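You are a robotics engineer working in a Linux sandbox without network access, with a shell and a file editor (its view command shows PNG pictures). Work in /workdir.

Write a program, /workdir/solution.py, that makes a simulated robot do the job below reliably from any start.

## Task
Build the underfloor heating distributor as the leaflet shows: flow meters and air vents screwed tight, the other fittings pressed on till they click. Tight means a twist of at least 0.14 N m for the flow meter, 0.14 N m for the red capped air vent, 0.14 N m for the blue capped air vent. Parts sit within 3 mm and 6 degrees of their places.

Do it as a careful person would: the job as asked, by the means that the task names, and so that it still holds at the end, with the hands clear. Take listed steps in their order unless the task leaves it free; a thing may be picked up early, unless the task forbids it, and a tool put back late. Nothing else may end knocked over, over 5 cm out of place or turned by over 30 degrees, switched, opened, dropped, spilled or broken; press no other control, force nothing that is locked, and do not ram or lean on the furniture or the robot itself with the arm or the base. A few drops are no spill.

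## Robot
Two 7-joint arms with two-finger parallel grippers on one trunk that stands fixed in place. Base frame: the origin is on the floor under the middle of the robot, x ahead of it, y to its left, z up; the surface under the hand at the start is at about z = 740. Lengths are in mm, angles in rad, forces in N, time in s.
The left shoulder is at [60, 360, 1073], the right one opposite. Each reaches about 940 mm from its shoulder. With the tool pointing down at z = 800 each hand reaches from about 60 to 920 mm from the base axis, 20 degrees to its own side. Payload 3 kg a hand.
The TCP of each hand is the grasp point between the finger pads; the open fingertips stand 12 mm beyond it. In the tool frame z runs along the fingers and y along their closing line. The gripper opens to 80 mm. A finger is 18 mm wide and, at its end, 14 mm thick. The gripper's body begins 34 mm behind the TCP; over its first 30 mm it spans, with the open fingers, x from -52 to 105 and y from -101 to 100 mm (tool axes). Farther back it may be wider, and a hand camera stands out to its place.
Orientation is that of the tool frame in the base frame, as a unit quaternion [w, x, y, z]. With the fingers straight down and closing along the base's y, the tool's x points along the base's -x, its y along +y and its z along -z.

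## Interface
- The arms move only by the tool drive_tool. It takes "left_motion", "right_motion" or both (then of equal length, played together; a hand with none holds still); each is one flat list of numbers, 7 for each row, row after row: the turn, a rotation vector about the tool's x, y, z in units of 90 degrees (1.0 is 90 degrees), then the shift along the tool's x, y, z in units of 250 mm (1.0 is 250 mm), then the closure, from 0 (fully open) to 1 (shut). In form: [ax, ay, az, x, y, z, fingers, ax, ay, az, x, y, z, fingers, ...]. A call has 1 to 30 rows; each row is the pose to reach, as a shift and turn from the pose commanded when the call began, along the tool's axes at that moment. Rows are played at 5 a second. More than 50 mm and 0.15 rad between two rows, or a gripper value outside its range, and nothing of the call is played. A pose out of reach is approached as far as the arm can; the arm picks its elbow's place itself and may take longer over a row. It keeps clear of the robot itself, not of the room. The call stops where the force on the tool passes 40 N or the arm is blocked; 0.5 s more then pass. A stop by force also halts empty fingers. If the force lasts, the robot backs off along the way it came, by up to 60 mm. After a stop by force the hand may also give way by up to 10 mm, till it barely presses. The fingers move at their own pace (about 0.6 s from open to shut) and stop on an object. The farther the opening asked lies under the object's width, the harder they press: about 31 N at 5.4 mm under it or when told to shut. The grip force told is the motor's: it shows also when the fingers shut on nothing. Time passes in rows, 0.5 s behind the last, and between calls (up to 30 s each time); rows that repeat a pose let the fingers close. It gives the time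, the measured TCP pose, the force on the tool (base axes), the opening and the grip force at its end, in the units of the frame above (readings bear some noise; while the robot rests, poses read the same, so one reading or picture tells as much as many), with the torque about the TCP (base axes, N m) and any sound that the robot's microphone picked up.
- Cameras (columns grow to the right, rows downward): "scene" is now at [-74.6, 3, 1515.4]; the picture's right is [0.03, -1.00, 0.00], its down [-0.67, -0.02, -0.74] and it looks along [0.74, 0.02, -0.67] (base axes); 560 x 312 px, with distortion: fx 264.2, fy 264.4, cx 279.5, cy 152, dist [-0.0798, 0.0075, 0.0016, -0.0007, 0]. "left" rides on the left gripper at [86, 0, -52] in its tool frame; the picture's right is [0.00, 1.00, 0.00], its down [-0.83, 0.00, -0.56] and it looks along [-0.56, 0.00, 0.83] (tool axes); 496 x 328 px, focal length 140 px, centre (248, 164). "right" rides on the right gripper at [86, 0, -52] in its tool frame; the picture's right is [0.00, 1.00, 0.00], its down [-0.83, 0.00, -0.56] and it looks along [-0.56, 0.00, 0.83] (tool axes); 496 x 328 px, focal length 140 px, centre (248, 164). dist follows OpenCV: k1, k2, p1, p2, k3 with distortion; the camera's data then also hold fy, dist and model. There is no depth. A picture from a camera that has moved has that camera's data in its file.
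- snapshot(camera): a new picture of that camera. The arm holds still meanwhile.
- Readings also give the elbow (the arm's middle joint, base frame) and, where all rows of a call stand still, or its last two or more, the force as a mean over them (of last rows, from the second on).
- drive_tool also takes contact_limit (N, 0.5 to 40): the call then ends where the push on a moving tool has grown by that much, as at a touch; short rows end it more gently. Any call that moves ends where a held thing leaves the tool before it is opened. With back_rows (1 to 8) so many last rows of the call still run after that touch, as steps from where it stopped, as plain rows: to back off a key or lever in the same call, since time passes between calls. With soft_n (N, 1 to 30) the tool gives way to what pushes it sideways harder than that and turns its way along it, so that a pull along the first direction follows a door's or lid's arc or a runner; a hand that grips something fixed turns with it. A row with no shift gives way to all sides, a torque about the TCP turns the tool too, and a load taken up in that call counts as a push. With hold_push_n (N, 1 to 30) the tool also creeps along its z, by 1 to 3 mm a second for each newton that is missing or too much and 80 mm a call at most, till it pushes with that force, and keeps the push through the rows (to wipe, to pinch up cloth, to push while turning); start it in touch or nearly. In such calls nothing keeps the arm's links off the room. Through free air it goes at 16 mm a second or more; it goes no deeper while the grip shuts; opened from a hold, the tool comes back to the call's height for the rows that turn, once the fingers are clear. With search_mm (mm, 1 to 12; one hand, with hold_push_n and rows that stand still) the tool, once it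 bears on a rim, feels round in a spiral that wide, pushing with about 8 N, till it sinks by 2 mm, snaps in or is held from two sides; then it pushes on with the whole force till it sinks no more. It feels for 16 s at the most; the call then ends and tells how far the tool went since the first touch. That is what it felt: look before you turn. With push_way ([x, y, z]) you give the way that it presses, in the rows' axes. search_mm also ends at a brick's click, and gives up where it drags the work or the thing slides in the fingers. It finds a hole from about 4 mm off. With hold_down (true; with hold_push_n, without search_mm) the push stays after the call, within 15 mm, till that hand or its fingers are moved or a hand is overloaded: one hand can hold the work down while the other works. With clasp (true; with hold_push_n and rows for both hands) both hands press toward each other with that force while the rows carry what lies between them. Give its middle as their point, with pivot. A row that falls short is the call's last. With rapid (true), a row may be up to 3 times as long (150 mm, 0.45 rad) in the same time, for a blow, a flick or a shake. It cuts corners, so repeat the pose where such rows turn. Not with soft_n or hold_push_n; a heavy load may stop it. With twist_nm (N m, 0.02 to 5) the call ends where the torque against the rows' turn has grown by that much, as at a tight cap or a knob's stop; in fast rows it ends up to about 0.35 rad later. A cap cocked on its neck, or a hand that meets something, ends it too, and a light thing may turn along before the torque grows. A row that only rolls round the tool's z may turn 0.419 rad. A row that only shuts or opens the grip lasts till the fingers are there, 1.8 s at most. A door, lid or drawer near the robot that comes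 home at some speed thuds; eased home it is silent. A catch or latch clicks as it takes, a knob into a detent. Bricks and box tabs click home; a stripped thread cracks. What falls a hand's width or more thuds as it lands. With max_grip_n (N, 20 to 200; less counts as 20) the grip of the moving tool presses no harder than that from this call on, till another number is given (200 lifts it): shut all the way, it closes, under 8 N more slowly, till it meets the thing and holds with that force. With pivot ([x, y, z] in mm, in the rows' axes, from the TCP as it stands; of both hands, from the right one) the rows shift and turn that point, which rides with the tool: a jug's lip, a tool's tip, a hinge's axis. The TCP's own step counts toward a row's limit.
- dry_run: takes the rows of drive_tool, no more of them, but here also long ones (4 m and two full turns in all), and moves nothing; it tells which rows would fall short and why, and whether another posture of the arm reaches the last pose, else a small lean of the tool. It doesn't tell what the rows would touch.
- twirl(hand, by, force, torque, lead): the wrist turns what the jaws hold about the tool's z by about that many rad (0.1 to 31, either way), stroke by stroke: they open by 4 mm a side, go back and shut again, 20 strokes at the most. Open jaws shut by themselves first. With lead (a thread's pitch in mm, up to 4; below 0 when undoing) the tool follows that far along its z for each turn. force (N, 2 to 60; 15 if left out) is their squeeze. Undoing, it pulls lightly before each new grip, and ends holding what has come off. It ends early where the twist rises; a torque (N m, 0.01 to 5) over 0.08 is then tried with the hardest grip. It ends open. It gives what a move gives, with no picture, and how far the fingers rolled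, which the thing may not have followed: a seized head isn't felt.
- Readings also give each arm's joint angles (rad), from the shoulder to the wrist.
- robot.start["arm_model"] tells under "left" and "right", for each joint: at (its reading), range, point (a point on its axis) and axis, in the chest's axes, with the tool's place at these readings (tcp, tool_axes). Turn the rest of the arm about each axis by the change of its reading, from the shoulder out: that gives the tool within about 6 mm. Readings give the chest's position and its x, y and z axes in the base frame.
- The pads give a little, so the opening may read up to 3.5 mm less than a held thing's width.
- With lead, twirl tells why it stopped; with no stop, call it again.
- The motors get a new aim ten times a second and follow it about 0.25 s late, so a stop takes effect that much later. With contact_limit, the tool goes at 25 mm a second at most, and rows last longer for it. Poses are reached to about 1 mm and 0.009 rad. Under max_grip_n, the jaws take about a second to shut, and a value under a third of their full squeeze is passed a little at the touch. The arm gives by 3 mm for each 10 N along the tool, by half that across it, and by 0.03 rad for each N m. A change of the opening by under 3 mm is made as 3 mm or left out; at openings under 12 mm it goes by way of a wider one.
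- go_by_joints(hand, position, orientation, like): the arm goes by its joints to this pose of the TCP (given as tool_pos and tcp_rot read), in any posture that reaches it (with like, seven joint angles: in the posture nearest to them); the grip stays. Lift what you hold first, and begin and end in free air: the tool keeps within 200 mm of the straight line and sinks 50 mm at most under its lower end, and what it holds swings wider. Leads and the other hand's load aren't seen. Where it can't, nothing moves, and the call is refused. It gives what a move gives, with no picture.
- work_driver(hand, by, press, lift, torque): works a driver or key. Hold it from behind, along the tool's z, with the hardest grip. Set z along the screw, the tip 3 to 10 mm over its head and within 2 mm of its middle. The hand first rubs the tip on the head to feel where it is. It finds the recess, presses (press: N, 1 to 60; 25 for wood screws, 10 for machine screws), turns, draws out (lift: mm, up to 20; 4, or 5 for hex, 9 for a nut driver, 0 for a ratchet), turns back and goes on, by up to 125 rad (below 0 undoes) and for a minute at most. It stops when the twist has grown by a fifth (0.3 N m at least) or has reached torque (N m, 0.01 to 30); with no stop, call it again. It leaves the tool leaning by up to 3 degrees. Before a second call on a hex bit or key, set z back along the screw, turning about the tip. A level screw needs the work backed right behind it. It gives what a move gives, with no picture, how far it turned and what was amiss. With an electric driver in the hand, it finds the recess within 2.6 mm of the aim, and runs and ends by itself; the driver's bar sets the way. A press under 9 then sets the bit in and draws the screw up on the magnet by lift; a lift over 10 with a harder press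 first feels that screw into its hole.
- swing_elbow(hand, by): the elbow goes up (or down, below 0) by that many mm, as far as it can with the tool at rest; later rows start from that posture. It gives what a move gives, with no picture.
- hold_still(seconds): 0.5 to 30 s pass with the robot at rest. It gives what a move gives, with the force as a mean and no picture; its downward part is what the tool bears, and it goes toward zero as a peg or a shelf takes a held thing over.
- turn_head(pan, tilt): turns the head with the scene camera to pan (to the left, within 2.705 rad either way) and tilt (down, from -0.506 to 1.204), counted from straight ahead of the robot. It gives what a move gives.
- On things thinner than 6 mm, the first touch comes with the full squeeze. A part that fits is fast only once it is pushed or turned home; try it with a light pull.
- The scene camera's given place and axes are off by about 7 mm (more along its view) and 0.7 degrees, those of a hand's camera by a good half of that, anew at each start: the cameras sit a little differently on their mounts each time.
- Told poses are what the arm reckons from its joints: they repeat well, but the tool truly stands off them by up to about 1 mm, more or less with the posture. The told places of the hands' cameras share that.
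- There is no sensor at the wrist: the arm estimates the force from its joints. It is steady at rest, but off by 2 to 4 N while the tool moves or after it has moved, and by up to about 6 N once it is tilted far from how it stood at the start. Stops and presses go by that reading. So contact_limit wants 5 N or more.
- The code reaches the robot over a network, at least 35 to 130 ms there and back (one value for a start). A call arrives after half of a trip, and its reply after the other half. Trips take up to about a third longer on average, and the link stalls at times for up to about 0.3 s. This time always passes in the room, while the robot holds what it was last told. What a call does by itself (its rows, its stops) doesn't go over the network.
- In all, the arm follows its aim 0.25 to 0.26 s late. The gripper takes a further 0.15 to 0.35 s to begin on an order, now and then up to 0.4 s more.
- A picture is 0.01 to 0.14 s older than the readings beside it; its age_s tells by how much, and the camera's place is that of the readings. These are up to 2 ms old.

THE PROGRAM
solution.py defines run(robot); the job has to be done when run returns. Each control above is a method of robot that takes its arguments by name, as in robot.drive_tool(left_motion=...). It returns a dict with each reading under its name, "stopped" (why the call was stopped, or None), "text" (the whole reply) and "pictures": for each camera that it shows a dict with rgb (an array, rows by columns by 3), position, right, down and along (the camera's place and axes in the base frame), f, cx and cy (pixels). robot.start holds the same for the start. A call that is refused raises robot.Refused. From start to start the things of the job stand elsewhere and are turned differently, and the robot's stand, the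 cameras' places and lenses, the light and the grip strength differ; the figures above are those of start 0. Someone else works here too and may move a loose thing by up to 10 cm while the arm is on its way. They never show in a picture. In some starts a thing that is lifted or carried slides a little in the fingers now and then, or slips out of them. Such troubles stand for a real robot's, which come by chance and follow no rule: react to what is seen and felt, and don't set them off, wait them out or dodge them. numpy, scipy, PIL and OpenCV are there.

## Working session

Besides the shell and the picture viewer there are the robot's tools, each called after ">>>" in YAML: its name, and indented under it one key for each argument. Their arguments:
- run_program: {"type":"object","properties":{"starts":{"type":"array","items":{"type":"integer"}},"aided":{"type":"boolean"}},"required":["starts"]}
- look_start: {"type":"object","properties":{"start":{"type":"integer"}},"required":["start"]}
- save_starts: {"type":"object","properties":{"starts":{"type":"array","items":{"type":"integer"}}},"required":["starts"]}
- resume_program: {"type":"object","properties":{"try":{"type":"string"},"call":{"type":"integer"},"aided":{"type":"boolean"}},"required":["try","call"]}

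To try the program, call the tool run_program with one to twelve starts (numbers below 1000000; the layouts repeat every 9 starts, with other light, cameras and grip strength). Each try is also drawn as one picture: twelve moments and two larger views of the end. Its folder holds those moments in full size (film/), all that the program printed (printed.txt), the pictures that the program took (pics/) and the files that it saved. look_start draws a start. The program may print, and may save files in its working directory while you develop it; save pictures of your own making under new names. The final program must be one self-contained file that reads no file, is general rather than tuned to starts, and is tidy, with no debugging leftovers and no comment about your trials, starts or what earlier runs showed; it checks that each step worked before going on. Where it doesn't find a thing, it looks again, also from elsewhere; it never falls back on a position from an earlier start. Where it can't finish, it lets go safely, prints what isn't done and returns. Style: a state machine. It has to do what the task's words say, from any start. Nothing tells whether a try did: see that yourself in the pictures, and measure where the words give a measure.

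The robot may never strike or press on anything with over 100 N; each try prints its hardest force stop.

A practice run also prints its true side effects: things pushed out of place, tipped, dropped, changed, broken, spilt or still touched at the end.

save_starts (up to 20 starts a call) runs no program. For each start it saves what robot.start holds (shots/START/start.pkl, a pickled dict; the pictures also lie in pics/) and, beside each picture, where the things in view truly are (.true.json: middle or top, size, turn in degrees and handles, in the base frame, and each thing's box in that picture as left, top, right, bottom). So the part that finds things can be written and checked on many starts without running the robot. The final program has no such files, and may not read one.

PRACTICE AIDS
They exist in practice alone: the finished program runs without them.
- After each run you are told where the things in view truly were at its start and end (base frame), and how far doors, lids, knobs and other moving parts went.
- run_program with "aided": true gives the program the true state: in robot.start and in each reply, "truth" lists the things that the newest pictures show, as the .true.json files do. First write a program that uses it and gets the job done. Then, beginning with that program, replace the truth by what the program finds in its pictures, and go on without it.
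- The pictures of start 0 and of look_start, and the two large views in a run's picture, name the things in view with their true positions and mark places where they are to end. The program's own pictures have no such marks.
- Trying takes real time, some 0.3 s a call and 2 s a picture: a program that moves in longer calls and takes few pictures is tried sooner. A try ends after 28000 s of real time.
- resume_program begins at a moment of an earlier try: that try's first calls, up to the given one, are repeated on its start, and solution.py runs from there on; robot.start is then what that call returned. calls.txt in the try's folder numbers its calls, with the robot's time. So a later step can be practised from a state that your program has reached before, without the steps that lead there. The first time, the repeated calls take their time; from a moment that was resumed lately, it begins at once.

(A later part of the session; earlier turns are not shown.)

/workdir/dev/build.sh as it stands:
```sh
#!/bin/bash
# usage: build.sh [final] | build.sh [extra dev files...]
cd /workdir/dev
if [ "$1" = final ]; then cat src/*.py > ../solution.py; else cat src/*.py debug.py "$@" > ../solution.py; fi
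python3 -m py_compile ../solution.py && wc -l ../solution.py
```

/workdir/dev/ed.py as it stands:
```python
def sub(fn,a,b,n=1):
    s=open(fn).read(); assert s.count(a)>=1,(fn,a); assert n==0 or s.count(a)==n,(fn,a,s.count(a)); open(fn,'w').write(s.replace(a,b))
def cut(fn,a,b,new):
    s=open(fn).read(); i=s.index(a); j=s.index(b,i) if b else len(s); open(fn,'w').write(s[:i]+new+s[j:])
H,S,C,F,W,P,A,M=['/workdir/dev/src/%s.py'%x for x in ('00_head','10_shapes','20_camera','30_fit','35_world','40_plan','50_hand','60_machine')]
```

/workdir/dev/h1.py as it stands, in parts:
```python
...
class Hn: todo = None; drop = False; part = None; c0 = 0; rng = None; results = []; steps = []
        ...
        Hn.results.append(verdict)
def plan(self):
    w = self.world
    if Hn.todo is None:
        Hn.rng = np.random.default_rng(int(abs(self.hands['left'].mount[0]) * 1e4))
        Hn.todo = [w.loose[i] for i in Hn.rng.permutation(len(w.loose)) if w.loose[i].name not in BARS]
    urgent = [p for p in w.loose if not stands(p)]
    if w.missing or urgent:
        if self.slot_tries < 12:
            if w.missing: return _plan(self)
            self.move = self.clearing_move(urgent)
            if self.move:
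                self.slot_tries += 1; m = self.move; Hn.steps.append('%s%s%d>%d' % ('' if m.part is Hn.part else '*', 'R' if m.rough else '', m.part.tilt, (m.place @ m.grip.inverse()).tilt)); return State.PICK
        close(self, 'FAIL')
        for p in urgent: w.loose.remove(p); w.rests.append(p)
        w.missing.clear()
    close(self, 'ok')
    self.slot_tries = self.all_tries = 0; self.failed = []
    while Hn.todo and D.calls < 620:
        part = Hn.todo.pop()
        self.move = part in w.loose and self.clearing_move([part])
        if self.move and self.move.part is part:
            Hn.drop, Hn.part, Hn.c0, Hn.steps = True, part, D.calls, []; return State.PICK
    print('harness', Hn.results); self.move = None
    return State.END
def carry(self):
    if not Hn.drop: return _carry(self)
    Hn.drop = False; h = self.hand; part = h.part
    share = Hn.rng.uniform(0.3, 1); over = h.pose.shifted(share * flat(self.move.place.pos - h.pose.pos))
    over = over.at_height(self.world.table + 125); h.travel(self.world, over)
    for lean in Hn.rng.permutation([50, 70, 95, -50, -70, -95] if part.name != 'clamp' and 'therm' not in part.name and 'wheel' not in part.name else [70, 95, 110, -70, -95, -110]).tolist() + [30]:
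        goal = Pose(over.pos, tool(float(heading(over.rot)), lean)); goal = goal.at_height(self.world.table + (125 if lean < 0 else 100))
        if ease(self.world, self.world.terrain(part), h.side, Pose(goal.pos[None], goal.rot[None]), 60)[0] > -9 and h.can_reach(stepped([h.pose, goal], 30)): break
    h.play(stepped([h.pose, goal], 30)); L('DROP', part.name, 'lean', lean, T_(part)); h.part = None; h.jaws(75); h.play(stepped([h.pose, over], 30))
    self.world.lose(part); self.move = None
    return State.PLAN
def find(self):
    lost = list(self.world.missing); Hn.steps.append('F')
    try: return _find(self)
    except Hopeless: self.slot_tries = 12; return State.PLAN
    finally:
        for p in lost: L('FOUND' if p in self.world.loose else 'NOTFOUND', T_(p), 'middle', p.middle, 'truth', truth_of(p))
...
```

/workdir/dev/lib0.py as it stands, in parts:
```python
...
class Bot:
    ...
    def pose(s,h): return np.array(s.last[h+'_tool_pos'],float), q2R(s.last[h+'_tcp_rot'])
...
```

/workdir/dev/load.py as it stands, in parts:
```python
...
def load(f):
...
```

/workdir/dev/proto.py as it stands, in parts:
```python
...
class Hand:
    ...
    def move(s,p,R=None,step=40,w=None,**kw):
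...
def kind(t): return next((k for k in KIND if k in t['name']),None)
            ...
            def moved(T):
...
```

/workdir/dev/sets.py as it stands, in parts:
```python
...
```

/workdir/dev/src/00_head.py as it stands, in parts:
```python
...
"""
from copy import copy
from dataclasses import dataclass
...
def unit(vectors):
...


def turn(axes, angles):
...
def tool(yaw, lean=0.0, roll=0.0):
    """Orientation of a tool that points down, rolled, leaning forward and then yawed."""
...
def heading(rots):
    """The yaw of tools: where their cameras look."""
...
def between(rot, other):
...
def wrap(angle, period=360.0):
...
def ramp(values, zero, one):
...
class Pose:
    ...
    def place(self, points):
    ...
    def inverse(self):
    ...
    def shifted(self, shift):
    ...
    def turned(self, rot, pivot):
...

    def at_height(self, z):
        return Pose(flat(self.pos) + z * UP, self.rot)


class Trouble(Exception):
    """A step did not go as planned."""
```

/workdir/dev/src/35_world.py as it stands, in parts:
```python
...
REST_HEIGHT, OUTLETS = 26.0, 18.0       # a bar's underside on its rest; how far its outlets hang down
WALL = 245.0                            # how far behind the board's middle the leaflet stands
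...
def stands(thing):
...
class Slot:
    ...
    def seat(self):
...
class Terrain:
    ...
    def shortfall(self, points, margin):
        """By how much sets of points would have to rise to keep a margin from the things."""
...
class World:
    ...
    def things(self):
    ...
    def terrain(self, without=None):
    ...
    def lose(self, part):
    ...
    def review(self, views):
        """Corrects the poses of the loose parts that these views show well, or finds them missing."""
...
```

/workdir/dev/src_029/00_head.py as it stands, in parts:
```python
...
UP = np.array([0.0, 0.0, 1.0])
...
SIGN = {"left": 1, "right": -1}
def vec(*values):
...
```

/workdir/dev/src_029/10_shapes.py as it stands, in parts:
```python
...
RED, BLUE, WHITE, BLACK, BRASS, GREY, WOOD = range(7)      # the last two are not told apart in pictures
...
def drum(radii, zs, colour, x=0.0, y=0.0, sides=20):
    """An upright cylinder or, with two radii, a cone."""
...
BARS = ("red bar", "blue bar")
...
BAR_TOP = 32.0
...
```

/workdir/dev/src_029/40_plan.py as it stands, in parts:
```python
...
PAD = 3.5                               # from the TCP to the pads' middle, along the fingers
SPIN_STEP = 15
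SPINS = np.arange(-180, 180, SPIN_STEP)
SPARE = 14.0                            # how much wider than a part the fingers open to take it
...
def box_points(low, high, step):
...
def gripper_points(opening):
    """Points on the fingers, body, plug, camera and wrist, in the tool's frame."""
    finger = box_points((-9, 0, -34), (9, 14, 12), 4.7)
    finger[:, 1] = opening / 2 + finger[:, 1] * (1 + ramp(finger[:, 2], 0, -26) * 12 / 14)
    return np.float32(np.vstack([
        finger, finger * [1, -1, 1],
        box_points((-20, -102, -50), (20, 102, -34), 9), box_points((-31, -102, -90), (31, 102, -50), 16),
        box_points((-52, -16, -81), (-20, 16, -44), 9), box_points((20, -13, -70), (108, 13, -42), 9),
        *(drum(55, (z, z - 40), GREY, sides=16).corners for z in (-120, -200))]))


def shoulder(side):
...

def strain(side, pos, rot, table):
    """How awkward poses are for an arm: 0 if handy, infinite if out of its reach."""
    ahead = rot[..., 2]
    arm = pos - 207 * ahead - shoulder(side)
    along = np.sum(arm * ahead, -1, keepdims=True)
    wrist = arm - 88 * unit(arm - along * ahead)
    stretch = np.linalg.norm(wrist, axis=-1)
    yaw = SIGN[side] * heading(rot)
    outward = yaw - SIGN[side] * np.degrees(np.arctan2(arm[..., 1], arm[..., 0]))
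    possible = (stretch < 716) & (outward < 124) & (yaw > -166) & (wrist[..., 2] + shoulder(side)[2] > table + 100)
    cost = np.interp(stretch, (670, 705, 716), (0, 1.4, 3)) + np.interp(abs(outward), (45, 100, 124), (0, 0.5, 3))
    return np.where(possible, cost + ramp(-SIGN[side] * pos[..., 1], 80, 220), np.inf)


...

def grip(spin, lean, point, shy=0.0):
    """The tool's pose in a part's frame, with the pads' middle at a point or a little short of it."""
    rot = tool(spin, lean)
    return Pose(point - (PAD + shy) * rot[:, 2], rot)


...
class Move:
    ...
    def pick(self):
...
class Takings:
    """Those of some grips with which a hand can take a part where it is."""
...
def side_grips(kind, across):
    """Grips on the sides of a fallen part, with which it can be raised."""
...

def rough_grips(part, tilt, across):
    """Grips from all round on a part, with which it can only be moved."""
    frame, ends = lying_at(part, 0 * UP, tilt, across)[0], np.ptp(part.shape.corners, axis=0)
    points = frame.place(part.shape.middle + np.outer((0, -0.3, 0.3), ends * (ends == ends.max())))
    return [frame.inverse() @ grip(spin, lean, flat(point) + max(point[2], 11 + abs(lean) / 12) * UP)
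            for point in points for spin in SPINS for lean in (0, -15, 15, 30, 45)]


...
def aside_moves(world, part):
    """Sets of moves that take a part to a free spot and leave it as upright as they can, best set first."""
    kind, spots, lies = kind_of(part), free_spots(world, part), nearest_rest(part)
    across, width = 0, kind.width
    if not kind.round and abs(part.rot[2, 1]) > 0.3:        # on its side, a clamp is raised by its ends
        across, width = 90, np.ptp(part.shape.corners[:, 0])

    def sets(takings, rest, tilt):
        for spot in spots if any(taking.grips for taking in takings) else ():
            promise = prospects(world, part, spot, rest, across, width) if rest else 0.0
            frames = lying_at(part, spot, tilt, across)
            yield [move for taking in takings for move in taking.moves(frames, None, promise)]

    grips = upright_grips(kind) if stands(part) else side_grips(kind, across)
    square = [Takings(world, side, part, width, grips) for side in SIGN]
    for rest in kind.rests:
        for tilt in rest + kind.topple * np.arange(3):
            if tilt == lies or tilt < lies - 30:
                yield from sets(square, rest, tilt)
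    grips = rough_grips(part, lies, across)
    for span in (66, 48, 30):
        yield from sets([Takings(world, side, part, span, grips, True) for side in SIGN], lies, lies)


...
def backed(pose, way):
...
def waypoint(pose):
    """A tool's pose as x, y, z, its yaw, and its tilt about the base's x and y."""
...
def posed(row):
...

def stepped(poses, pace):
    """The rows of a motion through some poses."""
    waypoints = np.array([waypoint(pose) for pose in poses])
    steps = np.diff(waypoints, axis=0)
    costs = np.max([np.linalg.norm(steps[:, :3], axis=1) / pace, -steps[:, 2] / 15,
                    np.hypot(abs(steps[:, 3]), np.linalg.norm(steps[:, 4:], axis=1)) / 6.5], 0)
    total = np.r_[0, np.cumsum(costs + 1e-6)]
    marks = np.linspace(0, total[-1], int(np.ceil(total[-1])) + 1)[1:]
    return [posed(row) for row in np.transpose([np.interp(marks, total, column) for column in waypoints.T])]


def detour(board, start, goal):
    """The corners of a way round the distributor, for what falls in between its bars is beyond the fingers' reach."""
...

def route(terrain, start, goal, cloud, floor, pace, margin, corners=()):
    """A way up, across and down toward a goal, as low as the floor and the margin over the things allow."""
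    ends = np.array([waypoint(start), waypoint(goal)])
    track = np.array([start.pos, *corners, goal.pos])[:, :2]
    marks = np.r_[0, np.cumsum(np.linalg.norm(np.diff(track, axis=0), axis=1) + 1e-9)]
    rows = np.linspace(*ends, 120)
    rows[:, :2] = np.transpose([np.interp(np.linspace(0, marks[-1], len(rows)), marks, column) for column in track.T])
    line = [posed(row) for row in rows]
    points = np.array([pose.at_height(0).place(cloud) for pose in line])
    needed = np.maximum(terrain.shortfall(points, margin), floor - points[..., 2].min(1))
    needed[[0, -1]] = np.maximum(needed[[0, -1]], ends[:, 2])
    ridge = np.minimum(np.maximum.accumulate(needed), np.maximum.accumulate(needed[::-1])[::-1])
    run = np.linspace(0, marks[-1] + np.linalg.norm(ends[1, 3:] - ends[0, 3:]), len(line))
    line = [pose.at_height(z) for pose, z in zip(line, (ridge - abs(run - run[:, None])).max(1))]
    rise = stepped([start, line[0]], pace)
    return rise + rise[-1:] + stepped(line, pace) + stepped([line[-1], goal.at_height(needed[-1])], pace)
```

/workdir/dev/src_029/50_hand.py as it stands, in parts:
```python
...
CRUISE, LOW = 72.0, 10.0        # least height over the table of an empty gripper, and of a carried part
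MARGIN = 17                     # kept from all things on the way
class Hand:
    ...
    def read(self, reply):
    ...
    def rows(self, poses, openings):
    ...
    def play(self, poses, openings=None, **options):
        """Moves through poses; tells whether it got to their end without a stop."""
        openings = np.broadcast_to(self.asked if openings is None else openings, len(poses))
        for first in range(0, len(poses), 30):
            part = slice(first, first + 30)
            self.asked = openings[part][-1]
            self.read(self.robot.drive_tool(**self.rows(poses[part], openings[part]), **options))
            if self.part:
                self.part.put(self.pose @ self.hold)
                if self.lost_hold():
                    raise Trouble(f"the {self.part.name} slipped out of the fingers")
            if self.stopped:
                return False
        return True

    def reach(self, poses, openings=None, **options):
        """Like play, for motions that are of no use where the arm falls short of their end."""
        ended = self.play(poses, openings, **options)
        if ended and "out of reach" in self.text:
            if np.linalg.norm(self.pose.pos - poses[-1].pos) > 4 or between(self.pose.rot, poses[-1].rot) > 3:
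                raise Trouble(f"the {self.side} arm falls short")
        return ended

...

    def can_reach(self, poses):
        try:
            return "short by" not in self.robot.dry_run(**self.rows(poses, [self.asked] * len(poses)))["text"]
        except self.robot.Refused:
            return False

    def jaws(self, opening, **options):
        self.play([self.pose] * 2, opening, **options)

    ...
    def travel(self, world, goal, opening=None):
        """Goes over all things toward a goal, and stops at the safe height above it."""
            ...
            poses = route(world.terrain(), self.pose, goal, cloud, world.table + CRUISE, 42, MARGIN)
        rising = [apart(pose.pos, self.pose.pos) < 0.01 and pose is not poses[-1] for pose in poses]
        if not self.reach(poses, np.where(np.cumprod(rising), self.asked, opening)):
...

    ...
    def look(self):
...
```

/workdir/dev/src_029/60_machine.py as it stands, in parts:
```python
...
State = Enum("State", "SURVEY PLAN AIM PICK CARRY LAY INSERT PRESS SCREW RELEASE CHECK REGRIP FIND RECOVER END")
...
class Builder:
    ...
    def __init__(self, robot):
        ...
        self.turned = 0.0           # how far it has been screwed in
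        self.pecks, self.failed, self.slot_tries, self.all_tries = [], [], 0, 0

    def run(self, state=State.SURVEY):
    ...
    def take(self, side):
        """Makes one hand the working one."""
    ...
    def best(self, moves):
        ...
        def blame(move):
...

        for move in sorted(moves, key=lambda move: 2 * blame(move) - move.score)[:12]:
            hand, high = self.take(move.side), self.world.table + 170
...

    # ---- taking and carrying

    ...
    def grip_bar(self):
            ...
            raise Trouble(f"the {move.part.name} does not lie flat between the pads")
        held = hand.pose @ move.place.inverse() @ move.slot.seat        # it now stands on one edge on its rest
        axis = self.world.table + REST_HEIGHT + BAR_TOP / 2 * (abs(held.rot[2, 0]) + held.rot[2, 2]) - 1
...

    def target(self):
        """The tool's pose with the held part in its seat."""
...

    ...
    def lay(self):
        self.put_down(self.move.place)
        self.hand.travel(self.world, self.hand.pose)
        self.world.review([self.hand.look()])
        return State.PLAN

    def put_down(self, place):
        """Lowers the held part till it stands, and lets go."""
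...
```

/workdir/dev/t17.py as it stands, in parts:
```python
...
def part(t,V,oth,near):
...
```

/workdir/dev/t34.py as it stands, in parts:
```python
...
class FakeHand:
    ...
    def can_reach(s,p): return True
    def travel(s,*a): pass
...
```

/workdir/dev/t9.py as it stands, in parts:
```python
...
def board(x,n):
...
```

```bash
cd /workdir/dev; python3 - <<'E'
import re,glob
for f in sorted(glob.glob('/workdir/runs/02[678]_*/log.txt')):
    L=open(f).read().split('\n'); bar=None; seq=[]
    for l in L:
        m=re.search(r'MOVE (\w+) (\w+ bar)',l)
        if m: bar=m.group(2); seq=[]; fits=[]
        elif 'MOVE' in l: bar=None
        if not bar: continue
        m=re.search(r'PICK +drive \w +\d+ (\{.*?\})? ?\[([^\]]*)\] \[([^\]]*)\] o (\S+) F \[([^\]]*)\]',l)
        if m: p=[float(x) for x in m.group(2).split()]; seq.append('%.0f,%.0f o%.0f F%.0f'%(p[0],p[2],float(m.group(4)),float(m.group(5).split(',')[2])))
        m=re.search(r'CARRY +fit .* moved \[([^\]]*)\] n \d+ share (\S+)',l)
        if m: fits.append(m)
        m=re.search(r'CARRY +fit \w+ bar \[([^\]]*)\]',l)
        if m: last=[float(x) for x in m.group(1).split()]
        m=re.search(r'CARRY +drive \w +\d+ +\[([^\]]*)\]',l)
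        if m: tcp=[float(x) for x in m.group(1).split()]
        if re.search(r'CARRY +->',l):
            print(f.split('/')[-2][1:].replace('_start','s'),bar[0],' | '.join(seq[1:]),'  TCP over axis %.1f'%(tcp[2]-last[2]-16) if fits else 'LOST'); bar=None
E
```

```text
26s0 b 926,785 o63 F2 | 926,786 o43 F3 | 926,787 o32 F4 | 923,787 o32 F-4   TCP over axis -0.9
26s0 r 925,785 o63 F3 | 925,786 o43 F5 | 924,787 o32 F7 | 922,786 o32 F1   TCP over axis -1.0
26s1 b 924,784 o63 F1 | 925,786 o43 F4 | 925,787 o32 F1 | 922,788 o32 F-4   TCP over axis 2.2
26s1 r 926,784 o63 F-0 | 926,785 o43 F2 | 926,787 o32 F1 | 924,790 o32 F0   TCP over axis -2.3
26s2 b 925,785 o63 F-2 | 926,786 o43 F-1 | 925,786 o32 F2 | 922,785 o32 F-6   TCP over axis -2.4
26s2 r 927,785 o63 F2 | 927,785 o43 F3 | 927,786 o32 F6 | 924,787 o32 F2   TCP over axis -1.2
26s3 b 924,785 o63 F-1 | 925,786 o44 F2 | 924,787 o44 F5 | 925,791 o32 F9 | 922,791 o32 F4   TCP over axis 4.3
26s3 r 925,785 o63 F1 | 925,786 o43 F2 | 926,787 o32 F3 | 922,787 o32 F-0   TCP over axis -0.7
26s4 b 925,786 o63 F1 | 926,795 o36 F11 | 926,794 o32 F11 | 923,794 o32 F6   TCP over axis 6.9
26s4 r 925,785 o63 F-1 | 926,786 o43 F2 | 925,786 o32 F0 | 922,787 o32 F-4   TCP over axis -2.0
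27s11 b 924,784 o63 F-0 | 926,796 o33 F14 | 927,797 o32 F17 | 925,797 o32 F12   TCP over axis 12.3
27s11 r 926,784 o63 F1 | 926,786 o42 F3 | 927,787 o32 F4 | 924,790 o32 F2   TCP over axis -5.2
27s13 b 925,785 o60 F1 | 926,793 o37 F10 | 927,793 o32 F10 | 923,793 o32 F5   TCP over axis 7.0
27s13 r 925,785 o63 F-1 | 927,796 o35 F10 | 927,794 o32 F9 | 924,794 o32 F4   TCP over axis 7.6
27s14 b 925,785 o63 F-0 | 927,792 o32 F10 | 926,791 o32 F7 | 923,791 o32 F5   TCP over axis 4.6
27s14 r 924,784 o63 F-2 | 926,795 o32 F13 | 927,793 o32 F10 | 923,793 o32 F7   TCP over axis 6.6
27s15 b 925,785 o60 F1 | 925,793 o37 F12 | 926,791 o32 F8 | 923,790 o32 F5   TCP over axis 3.2
27s15 r 927,785 o63 F-1 | 928,789 o32 F4 | 927,788 o32 F3 | 924,788 o32 F-1   TCP over axis 0.4
27s16 b 925,785 o60 F3 | 925,793 o38 F12 | 926,793 o32 F12 | 924,793 o32 F7   TCP over axis 6.0
27s16 r 927,786 o63 F-1 | 927,786 o43 F2 | 926,785 o33 F2 | 923,787 o32 F-3   TCP over axis -4.1
27s17 b 925,785 o60 F-0 | 926,786 o43 F2 | 926,790 o32 F11 | 923,790 o32 F4   TCP over axis 2.7
27s17 r 925,785 o63 F2 | 927,796 o34 F14 | 928,794 o32 F14 | 926,795 o32 F9   TCP over axis 8.1
27s18 b 926,784 o63 F0 | 926,786 o43 F2 | 925,786 o32 F3 | 923,787 o32 F-3   TCP over axis -0.4
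27s18 r 924,784 o63 F2 | 925,786 o43 F4 | 927,798 o33 F19 | 925,798 o32 F14 LOST
27s19 b 925,784 o60 F0 | 926,786 o43 F5 | 925,786 o32 F5 | 922,786 o32 F-0   TCP over axis -1.2
27s19 r 924,785 o60 F1 | 925,787 o42 F4 | 924,786 o32 F1 | 920,786 o32 F-4   TCP over axis -1.3
28s20 b 924,785 o63 F0 | 925,795 o36 F13 | 926,793 o32 F8 | 923,793 o32 F3   TCP over axis 6.4
28s20 r 926,785 o60 F-0 | 926,786 o43 F1 | 925,786 o32 F1 | 922,788 o32 F-4   TCP over axis -2.4
28s21 b 924,784 o60 F-0 | 924,786 o44 F2 | 924,787 o44 F5 | 925,789 o41 F7 | 925,788 o32 F5 | 921,788 o32 F4   TCP over axis 1.1
28s21 r 924,784 o63 F-1 | 924,792 o38 F9 | 926,791 o32 F9 | 923,791 o32 F4   TCP over axis 4.4
28s22 b 924,785 o63 F-2 | 924,796 o36 F12 | 926,798 o32 F15 | 924,798 o32 F12   TCP over axis 13.4
28s22 r 925,785 o63 F1 | 927,795 o32 F13 | 927,794 o32 F13 | 924,794 o32 F8   TCP over axis 7.1
28s23 b 925,785 o63 F0 | 925,794 o36 F13 | 927,798 o32 F17 | 925,798 o32 F13   TCP over axis 15.6
28s23 r 925,786 o63 F0 | 926,787 o43 F3 | 926,786 o33 F2 | 922,787 o32 F-4   TCP over axis -2.5
28s24 b 926,786 o60 F0 | 926,786 o43 F2 | 926,789 o32 F5 | 923,789 o32 F2   TCP over axis 1.9
28s24 r 925,786 o60 F-2 | 926,796 o36 F8 | 927,794 o32 F8 | 924,795 o32 F4 LOST
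28s25 b 926,785 o60 F2 | 926,786 o43 F4 | 926,786 o32 F4 | 922,786 o32 F-1   TCP over axis -1.0
28s25 r 925,784 o60 F1 | 925,786 o43 F1 | 925,784 o32 F2 | 922,789 o32 F4   TCP over axis -6.3
28s26 b 926,785 o63 F-1 | 926,787 o42 F2 | 928,791 o32 F9 | 924,791 o32 F5   TCP over axis 4.5
28s26 r 924,785 o63 F-0 | 924,786 o42 F3 | 924,785 o32 F4 | 920,787 o32 F-2   TCP over axis -2.7
28s27 b 925,784 o63 F-1 | 925,786 o43 F2 | 926,792 o32 F10 | 924,792 o32 F6   TCP over axis 6.3
28s27 r 927,786 o63 F-0 | 928,795 o36 F10 | 928,792 o32 F8 | 925,792 o32 F6   TCP over axis 6.1
28s27 r 932,785 o63 F-0 | 932,786 o44 F-1 | 932,787 o32 F2 | 929,787 o32 F-5   TCP over axis -1.3
```

```bash
cd /workdir/dev; python3 - <<'E'
from ed import *
sub(P,'''        *(drum(55, (z, z - 40), GREY, sides=16).corners for z in (-120, -200))]))''','''        *(drum(55, (z, z - 30), GREY, sides=16).corners for z in (-110, -170, -230))]))''')
cut(P,'def strain(side','def grip(spin','''def wrist(side, pos, rot):
    """The wrist's middle at these tool poses; it lies off the tool's axis, toward the raised elbow."""
    ahead = rot[..., 2]
    hub = pos - HUB * ahead
    forearm = unit(hub - shoulder(side)) - 0.5 * UP
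    return hub - 88 * unit(forearm - np.sum(forearm * ahead, -1, keepdims=True) * ahead)


def arm_shortfall(terrain, side, pos, rot):
    """By how much tool poses would have to rise for the wrist to clear the things."""
    spine = [pos - way * rot[..., 2] for way in (150, 180, HUB, 240)]
    return terrain.shortfall(np.stack([*spine, wrist(side, pos, rot)], -2), WRIST_RADIUS)


def strain(side, pos, rot, table):
    """How awkward poses are for an arm: 0 if handy, infinite if out of its reach."""
    middle = wrist(side, pos, rot)
    stretch, back = np.linalg.norm(middle - shoulder(side), axis=-1), middle - pos
    twist = SIGN[side] * np.degrees(np.arctan2(np.sum(back * rot[..., 1], -1), np.sum(back * rot[..., 0], -1)))
    twist = wrap(twist + 30) - 30
    possible = (stretch < 716) & (twist < 124) & (SIGN[side] * heading(rot) > -166) & (middle[..., 2] > table + 100)
    cost = np.interp(stretch, (670, 705, 716), (0, 1.4, 3)) + np.interp(abs(twist), (45, 100, 124), (0, 0.5, 3))
    return np.where(possible, cost + ramp(-SIGN[side] * pos[..., 1], 80, 220), np.inf)


def ease(world, terrain, side, poses, opening):
    """How good each of an array of tool poses is: its room in mm, less its strain; -inf if it is impossible."""
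    pos, rot = np.float32(poses.pos).reshape(-1, 3), np.float32(poses.rot).reshape(-1, 3, 3)
    strains, room = strain(side, pos, rot, world.table), np.full(len(pos), -np.inf)
    hopeful = np.flatnonzero(np.isfinite(strains) & (arm_shortfall(terrain, side, pos, rot) <= 0))
    cloud = gripper_points(opening)
    for margin, points in ((0, cloud[::9]), (1.5, cloud), (3, cloud), (5, cloud)):
        points = pos[hopeful, None] + points @ rot[hopeful].transpose(0, 2, 1)
        free = (points[..., 2] > world.table + 1 + margin / 3) & (points[..., 0] < world.board.pos[0] + WALL - margin)
        hopeful = hopeful[free.all(1) & (terrain.shortfall(points, margin) <= 0)]
        room[hopeful] = margin or -np.inf
    return (room - strains).reshape(poses.pos.shape[:-1])


''')
sub(P,'''SPIN_STEP = 15
''','''HUB, WRIST_RADIUS = 207.0, 60           # from the TCP back to the wrist; how thick that is
SPIN_STEP = 15
''')
sub(P,'box_points((20, -13, -70), (108, 13, -42), 9)','box_points((20, -14, -74), (110, 14, -42), 9)')
sub(P,'''def route(terrain, start, goal, cloud,''','''def route(terrain, side, start, goal, cloud,''')
sub(P,'''    needed[[0, -1]] = np.maximum(needed[[0, -1]], ends[:, 2])''','''    needed = np.maximum(needed, arm_shortfall(terrain, side, rows[:, :3] * [1, 1, 0], np.array([p.rot for p in line])))
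    needed[[0, -1]] = np.maximum(needed[[0, -1]], ends[:, 2])''')
cut(A,'        if self.part:\n            cloud','        rising =','''        cloud, floor, pace, margin, corners = gripper_points(max(opening, self.asked)), CRUISE, 42, MARGIN, ()
        if self.part:
            cloud, floor, pace = np.vstack([gripper_points(self.width), self.hold.place(self.part.shape.frame)]), LOW, 28
            if self.part.name in BARS:
                margin *= 2
            else:
                corners = detour(world.board, self.pose.pos, goal.pos)
        poses = route(world.terrain(self.part), self.side, self.pose, goal, cloud, world.table + floor, pace, margin,
                      corners)
''')
cut(A,'    def can_reach(self','    def jaws(','''    def first_miss(self, poses):
        """The first of a series of poses that the arm would fall short of; None if it reaches them all."""
        try:
            text = self.robot.dry_run(**self.rows(poses, [self.asked] * len(poses)))["text"]
        except self.robot.Refused:
            return poses[-1]
        return poses[int(re.search(r"row (\\d+)", text)[1]) - 1] if "short by" in text else None

''')
sub(H,'from copy import copy','import re\nfrom copy import copy')
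sub(H,'''    def at_height(self, z):''','''    def near(self, other, way, angle):
        return np.linalg.norm(self.pos - other.pos) < way and between(self.rot, other.rot) < angle

    def at_height(self, z):''')
sub(A,'''        if ended and "out of reach" in self.text:
            if np.linalg.norm(self.pose.pos - poses[-1].pos) > 4 or between(self.pose.rot, poses[-1].rot) > 3:
                raise Trouble(f"the {self.side} arm falls short")
''','''        if ended and "out of reach" in self.text and not self.pose.near(poses[-1], 4, 3):
            raise Trouble(f"the {self.side} arm falls short")
''')
cut(M,'        for move in sorted(moves, key=lambda move: 2 * blame','    # ---- taking and carrying','''        for move in sorted(moves, key=lambda move: 2 * blame(move) - move.score)[:60]:
            over_pick, over_place = (pose.at_height(self.world.table + 170) for pose in (move.pick, move.place))
            poses = [over_pick, move.pick, over_pick, midway(over_pick, over_place), over_place, move.place]
            poses += [move.place.turned(turn("z", spin), move.slot.seat.pos) for spin in move.stroke if spin]
            if not any(side == move.side and miss.near(pose, 12, 4) for side, miss in self.misses for pose in poses):
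                hand = self.take(move.side)
                miss = hand.first_miss([midway(hand.pose, over_pick), *poses])
                if miss is None:
                    return move
                self.misses.append((move.side, miss))
        return None

''')
sub(M,'''        self.pecks, self.failed, self.slot_tries, self.all_tries = [], [], 0, 0
''','''        self.misses = []            # poses that an arm has refused in the present round of planning
        self.pecks, self.failed, self.slot_tries, self.all_tries = [], [], 0, 0
''')
sub(M,'''    def plan(self):
        world = self.world
''','''    def plan(self):
        world, self.misses = self.world, []
''')
sub(P,'''def stepped(poses, pace):''','''def midway(start, goal):
    return posed((waypoint(start) + waypoint(goal)) / 2)


def stepped(poses, pace):''')
sub(P,'''def rough_grips(part, tilt, across):
    """Grips from all round on a part, with which it can only be moved."""''','''def rough_grips(part, tilt, across, slant):
    """Grips across or along a part, give or take a slant, with which it can only be moved."""''')
sub(P,'''for point in points for spin in SPINS for lean in (0, -15, 15, 30, 45)]''','''for point in points for spin in SPINS[abs(wrap(SPINS, 90)) <= slant] for lean in (0, -15, 15, 30, 45)]''')
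sub(P,'''    grips = rough_grips(part, lies, across)
    for span in (66, 48, 30):
        yield from sets([Takings(world, side, part, span, grips, True) for side in SIGN], lies, lies)''','''    for slant in (15, 45):
        grips = rough_grips(part, lies, across, slant)
        for span in (66, 48, 30):
            yield from sets([Takings(world, side, part, span, grips, True) for side in SIGN], lies, lies)''')
sub(M,'''        self.put_down(self.move.place)
        self.hand.travel(self.world, self.hand.pose)
        self.world.review([self.hand.look()])
        return State.PLAN''','''        stood = stands(self.taken @ self.hand.hold)
        self.put_down(self.move.place)
        self.hand.travel(self.world, self.hand.pose)
        if stood:
            self.world.review([self.hand.look()])
        else:                       # it may have rolled, or fallen either way
            self.world.lose(self.move.part)
        return State.PLAN''')
cut(M,'        held = hand.pose @ move.place.inverse() @ move.slot.seat','    def target(self)','''        upright = move.place.inverse() @ move.slot.seat
        tilted = (hand.pose @ upright).rot          # the bar now stands on one edge on its rest
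        axis = self.world.table + REST_HEIGHT + BAR_TOP / 2 * (abs(tilted[2, 0]) + tilted[2, 2]) - 1
        for _ in range(3):                          # as it rolls, it may push the fingers off
            if hand.pose.pos[2] > axis + 2.5:
                hand.jaws(move.width + 5)
                hand.play([backed(hand.pose, (hand.pose.pos[2] - axis) / hand.pose.rot[2, 2])] * 2)
                hand.jaws(0, max_grip_n=200)
        held = hand.pose @ upright
        held = held.shifted(hand.pose.rot[:, 2] * (axis - held.place(BAR_TOP / 2 * UP)[2]) / hand.pose.rot[2, 2])
        hand.part, hand.hold, hand.width = move.part, hand.pose.inverse() @ held, move.width
        hand.play(stepped([hand.pose, Pose(hand.pose.pos + vec(-3, 0, 3), move.pick.rot)], 5))

''')
s=open('h1.py').read().replace("h.can_reach(stepped([h.pose, goal], 30))","h.first_miss(stepped([h.pose, goal], 30)) is None").replace("goal.at_height(self.world.table + (125 if lean < 0 else 100))","goal.at_height(self.world.table + 130)").replace("goal.rot[None]), 60)[0] > -9","goal.rot[None]), 60)[0] > -9 and ease(self.world, self.world.terrain(part), h.side, Pose(goal.pos[None] - 15 * UP, goal.rot[None]), 60)[0] > -9").replace("    w = self.world\n    if Hn.todo","    w = self.world; self.misses = []\n    if Hn.todo").replace("self.slot_tries < 12","self.slot_tries < 16").replace("self.slot_tries = 12","self.slot_tries = 16")
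open('h1.py','w').write(s)
E
python3 - <<'E'
exec(open('/workdir/dev/load.py').read())
for side in SIGN:
  for yaw in (0,60,120,-100,-160):
    pos=vec(600,SIGN[side]*360,800); rot=tool(SIGN[side]*yaw); back=wrist(side,pos,rot)-pos
    print(side,yaw,SIGN[side]*np.degrees(np.arctan2(back@rot[:,1],back@rot[:,0])),strain(side,pos,rot,740))
E
cat t34.py | head -30; cat t35.py | head -40
```

```text
left 0 0.0 0.0
left 60 59.999999999999986 0.13636363636363635
left 120 119.99999999999999 2.5833333333333335
left -100 -100.0 0.5
left -160 -160.0 3.0
right 0 -0.0 0.0
right 60 59.999999999999986 0.13636363636363635
right 120 119.99999999999999 2.5833333333333335
right -100 -100.0 0.5
right -160 -160.0 3.0
# build the list of (world state, move) along the nominal plan of each layout
exec(open('sets.py').read())
def pack(w):
    f = lambda t: (t.name, t.pos, t.rot)
    return dict(table=w.table, board=w.board and f(w.board), rests=[f(t) for t in w.rests], loose=[f(t) for t in w.loose],
                missing=[f(t) for t in w.missing], slots=[(s.filled, f(s.part)) for s in w.slots])
class FakeHand:
    def __init__(s,side): s.side=side; s.pose=Pose(vec(450,480*SIGN[side],950),DOWN)
    def can_reach(s,p): return True
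    def travel(s,*a): pass
def builder(w):
    B=Builder.__new__(Builder); B.world=w; B.hands={s:FakeHand(s) for s in SIGN}; B.hand=None; B.slot_tries=B.all_tries=0; B.failed=[]; B.move=None; return B
if __name__=='__main__':
    out=[]
    for lay,run in REF.items():
        w=first_world(run); B=builder(w); line=[]; t0=time.process_time()
        for k in range(40):
            try: st=B.plan()
            except Hopeless as e: line.append('HOPELESS %s'%e); break
            if st is State.END: break
            m=B.move; out.append((lay,pack(w),w.loose.index(m.part),m.place.pos,bool(m.slot)))
            if m.slot: w.loose.remove(m.part); m.slot.filled=True; B.slot_tries=0
            else: m.part.put(m.place@m.grip.inverse()); line.append('%d:%s'%(k,m.part.name))
        print(lay,k,'moves; aside',line,'%.0fs'%(time.process_time()-t0),flush=True)
    pickle.dump(out,open('nominal.pk','wb'))
__name__='x'; exec(open('t34.py').read())
seed,count=int(sys.argv[1]),int(sys.argv[2]); rng=np.random.default_rng(seed)
N=[x for x in pickle.load(open('nominal.pk','rb'))]
def inside(t,pts,d=0.5):
    q=np.float32((pts-t.pos)@t.rot); return ((np.einsum('sfk,nk->nsf',t.shape.normals,q)-t.shape.levels).max(2)<-d).any()
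def fall(w,part,goal):
    k=kind_of(part); others=[t for t in w.things if t is not part]
    for _ in range(200):
        d=flat(goal-part.pos) if goal[0]<620 or part.pos[0]<620 else vec(-200,0,0); L=np.linalg.norm(d); p=flat(part.pos)+d/L*min(L,rng.exponential(45))+flat(rng.normal(size=2)*32)
        tilt=rng.choice(k.rests[1:],p=[.6,.2,.2] if len(k.rests)>2 else [1.]); across=0 if k.round else 90
        f=lying_at(part,p+w.table*UP,tilt,across)[0]; f=f.turned(turn('z',rng.uniform(0,360)),p)
        q=(p-w.board.pos)@w.board.rot
        if abs(q[0])<92 and abs(q[1])<119: f=f.shifted(12.1*UP)
        t=Thing(part.name,f); pts=t.place(t.shape.frame)
        if not any(inside(o,pts) for o in others if apart(o.middle,p)<o.shape.radius+40): return t
res=[]
for n in range(count):
    lay,d,i,goal,is_slot=N[rng.integers(len(N))]; w=unpack(d); part=w.loose[i]
    if part.name in BARS: continue
    f=fall(w,part,goal); part.put(f); start=(pack(w),i); B=builder(w); steps=[]; t0=time.process_time(); ok=False; desc=T_(part)+' rel %s'%((part.middle-w.board.pos)[:2].round())
    for k in range(30):
        try: B.plan()
        except Hopeless: break
        m=B.move
        if m.slot: w.loose.remove(m.part); m.slot.filled=True; steps.append('.'); continue
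        m.part.put(m.place@m.grip.inverse()); steps.append('%s%s%d'%(m.side[0],('' if m.part is part else '*')+('R' if m.rough else ''),round(m.part.tilt))); m.part.put(toppled(m.part,w.table))
        if stands(part): ok=True; break
    print('OK ' if ok else 'BAD',lay,sum(s.filled for s in w.slots),desc,steps,'%.0fs'%(time.process_time()-t0),flush=True)
    if not ok: res.append(start); pickle.dump(res,open('bad%d.pk'%seed,'wb'))
```

```bash
cd /workdir/dev; python3 - <<'E'
from ed import *
sub(P,'''    needed = np.maximum(needed, arm_shortfall(terrain, side, rows[:, :3] * [1, 1, 0], np.array([p.rot for p in line])))
''','''    rots = np.array([pose.rot for pose in line])
    needed = np.maximum(needed, rows[:, 2] + arm_shortfall(terrain, side, rows[:, :3], rots))
''')
s=open('t34.py').read().replace('def can_reach(s,p): return True','def first_miss(s,p): return None').replace('B.failed=[];','B.failed=[]; B.misses=[];'); open('t34.py','w').write(s)
E
python3 t34.py; (timeout 400 python3 t35.py 1 60 > o0.txt & timeout 400 python3 t35.py 2 60 > o1.txt; wait); cat o0.txt o1.txt | cut -c1-3 | sort | uniq -c; grep -h BAD o?.txt | cut -c1-200
```

```text
0 23 moves; aside ['0:blue vent', '1:red vent', '2:actuator', '4:flow meter', '20:red wheel'] 15s
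1 22 moves; aside ['0:red vent', '1:actuator', '3:flow meter', '19:red wheel'] 14s
2 23 moves; aside ['0:actuator', '1:flow meter', '3:flow meter', '16:red vent', '20:red wheel'] 13s
3 24 moves; aside ['0:red vent', '1:flow meter', '2:actuator', '3:actuator', '9:clamp', '21:red wheel'] 17s
4 23 moves; aside ['0:blue vent', '1:red vent', '2:flow meter', '3:actuator', '20:red wheel'] 17s
5 24 moves; aside ['0:red vent', '1:actuator', '3:red thermometer', '4:flow meter', '9:clamp', '21:red wheel'] 17s
6 22 moves; aside ['0:actuator', '1:actuator', '3:flow meter', '19:red wheel'] 14s
7 23 moves; aside ['0:actuator', '1:red vent', '2:actuator', '4:flow meter', '20:red wheel'] 16s
8 25 moves; aside ['0:actuator', '1:flow meter', '2:actuator', '4:red thermometer', '5:flow meter', '18:red vent', '22:red wheel'] 17s
      3 BAD
     55 OK 
BAD 6 11 actuator [765.8 -71.5 799. ] tilt 143.0 yaw -139.3 rel [ 20. -36.] ['.', '.'] 3s
BAD 1 5 clamp [ 673.6 -186.1  749.7] tilt 90.0 yaw -86.0 rel [ -77. -159.] [] 2s
BAD 5 11 actuator [ 786.4 -155.7  771.7] tilt 90.0 yaw 146.5 rel [   8. -116.] [] 2sTraceback (most recent call last):
  File "/workdir/dev/t35.py", line 22, in <module>
    try: B.plan()
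         ~~~~~~^^
  File "/workdir/dev/src/60_machine.py", line 156, in plan
    self.move = self.clearing_move(urgent) if urgent else None
                ~~~~~~~~~~~~~~~~~~^^^^^^^^
  File "/workdir/dev/src/60_machine.py", line 194, in clearing_move
    return aside(parts) or aside(neighbours())
           ~~~~~^^^^^^^
  File "/workdir/dev/src/60_machine.py", line 185, in aside
    return next(filter(None, (self.best(moves) for part in candidates for moves in aside_moves(world, part))), None)
  File "/workdir/dev/src/60_machine.py", line 185, in <genexpr>
    return next(filter(None, (self.best(moves) for part in candidates for moves in aside_moves(world, part))), None)
                                                                                   ~~~~~~~~~~~^^^^^^^^^^^^^
  File "/workdir/dev/src/40_plan.py", line 241, in aside_moves
    yield from sets(square, rest, tilt)
  File "/workdir/dev/src/40_plan.py", line 232, in sets
    promise = prospects(world, part, spot, rest, across, width) if rest else 0.0
              ~~~~~~~~~^^^^^^^^^^^^^^^^^^^^^^^^^^^^^^^^^^^^^^^^
  File "/workdir/dev/src/40_plan.py", line 217, in prospects
    grips, lower = side_grips(kind, across), max(rest for rest in kind.rests if rest < tilt - 50)
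                                             ~~~^^^^^^^^^^^^^^^^^^^^^^^^^^^^^^^^^^^^^^^^^^^^^^^^^
ValueError: max() iterable argument is empty
Traceback (most recent call last):
  File "/workdir/dev/t35.py", line 22, in <module>
    try: B.plan()
         ~~~~~~^^
  File "/workdir/dev/src/60_machine.py", line 156, in plan
    self.move = self.clearing_move(urgent) if urgent else None
                ~~~~~~~~~~~~~~~~~~^^^^^^^^
  File "/workdir/dev/src/60_machine.py", line 194, in clearing_move
    return aside(parts) or aside(neighbours())
           ~~~~~^^^^^^^
  File "/workdir/dev/src/60_machine.py", line 185, in aside
    return next(filter(None, (self.best(moves) for part in candidates for moves in aside_moves(world, part))), None)
  File "/workdir/dev/src/60_machine.py", line 185, in <genexpr>
    return next(filter(None, (self.best(moves) for part in candidates for moves in aside_moves(world, part))), None)
                                                                                   ~~~~~~~~~~~^^^^^^^^^^^^^
  File "/workdir/dev/src/40_plan.py", line 241, in aside_moves
    yield from sets(square, rest, tilt)
  File "/workdir/dev/src/40_plan.py", line 232, in sets
    promise = prospects(world, part, spot, rest, across, width) if rest else 0.0
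              ~~~~~~~~~^^^^^^^^^^^^^^^^^^^^^^^^^^^^^^^^^^^^^^^^
  File "/workdir/dev/src/40_plan.py", line 217, in prospects
    grips, lower = side_grips(kind, across), max(rest for rest in kind.rests if rest < tilt - 50)
                                             ~~~^^^^^^^^^^^^^^^^^^^^^^^^^^^^^^^^^^^^^^^^^^^^^^^^^
ValueError: max() iterable argument is empty
```

```bash
cd /workdir/dev; python3 - <<'E'
from ed import *
sub(P,'''    grips, lower = side_grips(kind, across), max(rest for rest in kind.rests if rest < tilt - 50)''','''    grips, lower = side_grips(kind, across), max(rest for rest in kind.rests if rest < tilt - 50 or not rest)''')
s=open('t35.py').read().replace('p=[.6,.2,.2] if len(k.rests)>2','p=[.6,.2,.2] if len(k.rests)>2'); open('t35.py','w').write(s)
E
./build.sh; (timeout 500 python3 t35.py 1 70 > o0.txt & timeout 500 python3 t35.py 2 70 > o1.txt; wait); cat o0.txt o1.txt | cut -c1-3 | sort | uniq -c; grep -h BAD o?.txt | cut -c1-200; cat o?.txt | grep -E "wheel|actuator.*tilt 1[48]" | sed -E 's/\[[^]]*\] tilt/tilt/; s/yaw.*rel//' | cut -c1-120 | head -40
```

```text
1912 ../solution.py
      4 BAD
    130 OK 
BAD 6 11 actuator [765.8 -71.5 799. ] tilt 143.0 yaw -139.3 rel [ 20. -36.] ['.', '.'] 3s
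BAD 1 8 flow meter [736.2 188.5 754. ] tilt 97.0 yaw 172.5 rel [  8. 211.] ['.'] 3s
BAD 1 5 clamp [ 673.6 -186.1  749.7] tilt 90.0 yaw -86.0 rel [ -77. -159.] [] 2s
BAD 5 11 actuator [ 786.4 -155.7  771.7] tilt 90.0 yaw 146.5 rel [   8. -116.] [] 2s
OK  4 10 actuator tilt 143.0  [   5. -224.] ['r90', 'r0'] 4s
BAD 6 11 actuator tilt 143.0  [ 20. -36.] ['.', '.'] 3s
OK  4 0 actuator tilt 180.0  [  61. -236.] ['r98', 'l0'] 13s
OK  1 17 blue wheel tilt 47.0  [ 97. 489.] ['l0'] 1s
OK  4 9 actuator tilt 143.0  [-176.  -68.] ['r90', 'r0'] 4s
OK  6 16 red wheel tilt 90.0  [-134. -108.] ['l55', 'r0'] 13s
OK  8 17 blue wheel tilt 47.0  [ -2. 392.] ['l0'] 1s
OK  2 9 actuator tilt 143.0  [-126.  -40.] ['l90', 'r0'] 4s
OK  5 16 red wheel tilt 47.0  [  75. -409.] ['r0'] 1s
OK  8 16 red wheel tilt 47.0  [-170. -111.] ['r0'] 1s
OK  8 11 actuator tilt 143.0  [  73. -416.] ['r90', 'r0'] 3s
OK  1 16 red wheel tilt 47.0  [   6. -456.] ['r0'] 1s
OK  8 11 actuator tilt 143.0  [  86. -461.] ['r90', 'r0'] 4s
OK  4 16 red wheel tilt 180.0  [-199.  -84.] ['r98', 'r8'] 46s
OK  4 16 red wheel tilt 180.0  [-136. -149.] ['r98', 'l8'] 48s
OK  7 16 red wheel tilt 47.0  [  53. -384.] ['r0'] 1s
OK  7 10 actuator tilt 143.0  [ -49. -292.] ['r90', 'r0'] 4s
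OK  8 0 actuator tilt 180.0  [ -15. -201.] ['r90', 'r0'] 4s
OK  0 16 red wheel tilt 47.0  [ -97. -239.] ['r0'] 1s
OK  2 10 actuator tilt 180.0  [-110. -175.] ['r90', 'r0'] 4s
OK  6 0 actuator tilt 143.0  [  51. -202.] ['r90', 'r8'] 4s
OK  7 16 red wheel tilt 47.0  [  30. -386.] ['r0'] 1s
OK  3 17 blue wheel tilt 180.0  [ 59. 367.] ['l98', 'l8'] 30s
OK  8 0 actuator tilt 143.0  [ -39. -147.] ['r90', 'r0'] 4s
OK  6 11 actuator tilt 180.0  [  53. -364.] ['r90', 'r0'] 4s
OK  8 16 red wheel tilt 47.0  [  20. -265.] ['r0'] 1s
OK  5 10 actuator tilt 143.0  [  38. -372.] ['r90', 'r0'] 4s
OK  4 16 red wheel tilt 47.0  [  71. -350.] ['r0'] 1s
OK  4 16 red wheel tilt 47.0  [-119.  -95.] ['rR47', 'l0'] 3s
OK  7 17 blue wheel tilt 90.0  [-28. 477.] ['l8'] 1s
OK  4 0 actuator tilt 143.0  [   7. -169.] ['r90', 'r0'] 5s
OK  7 11 actuator tilt 180.0  [-135. -243.] ['r90', 'r0'] 4s
OK  8 17 blue wheel tilt 47.0  [-27. 369.] ['l0'] 2s
```

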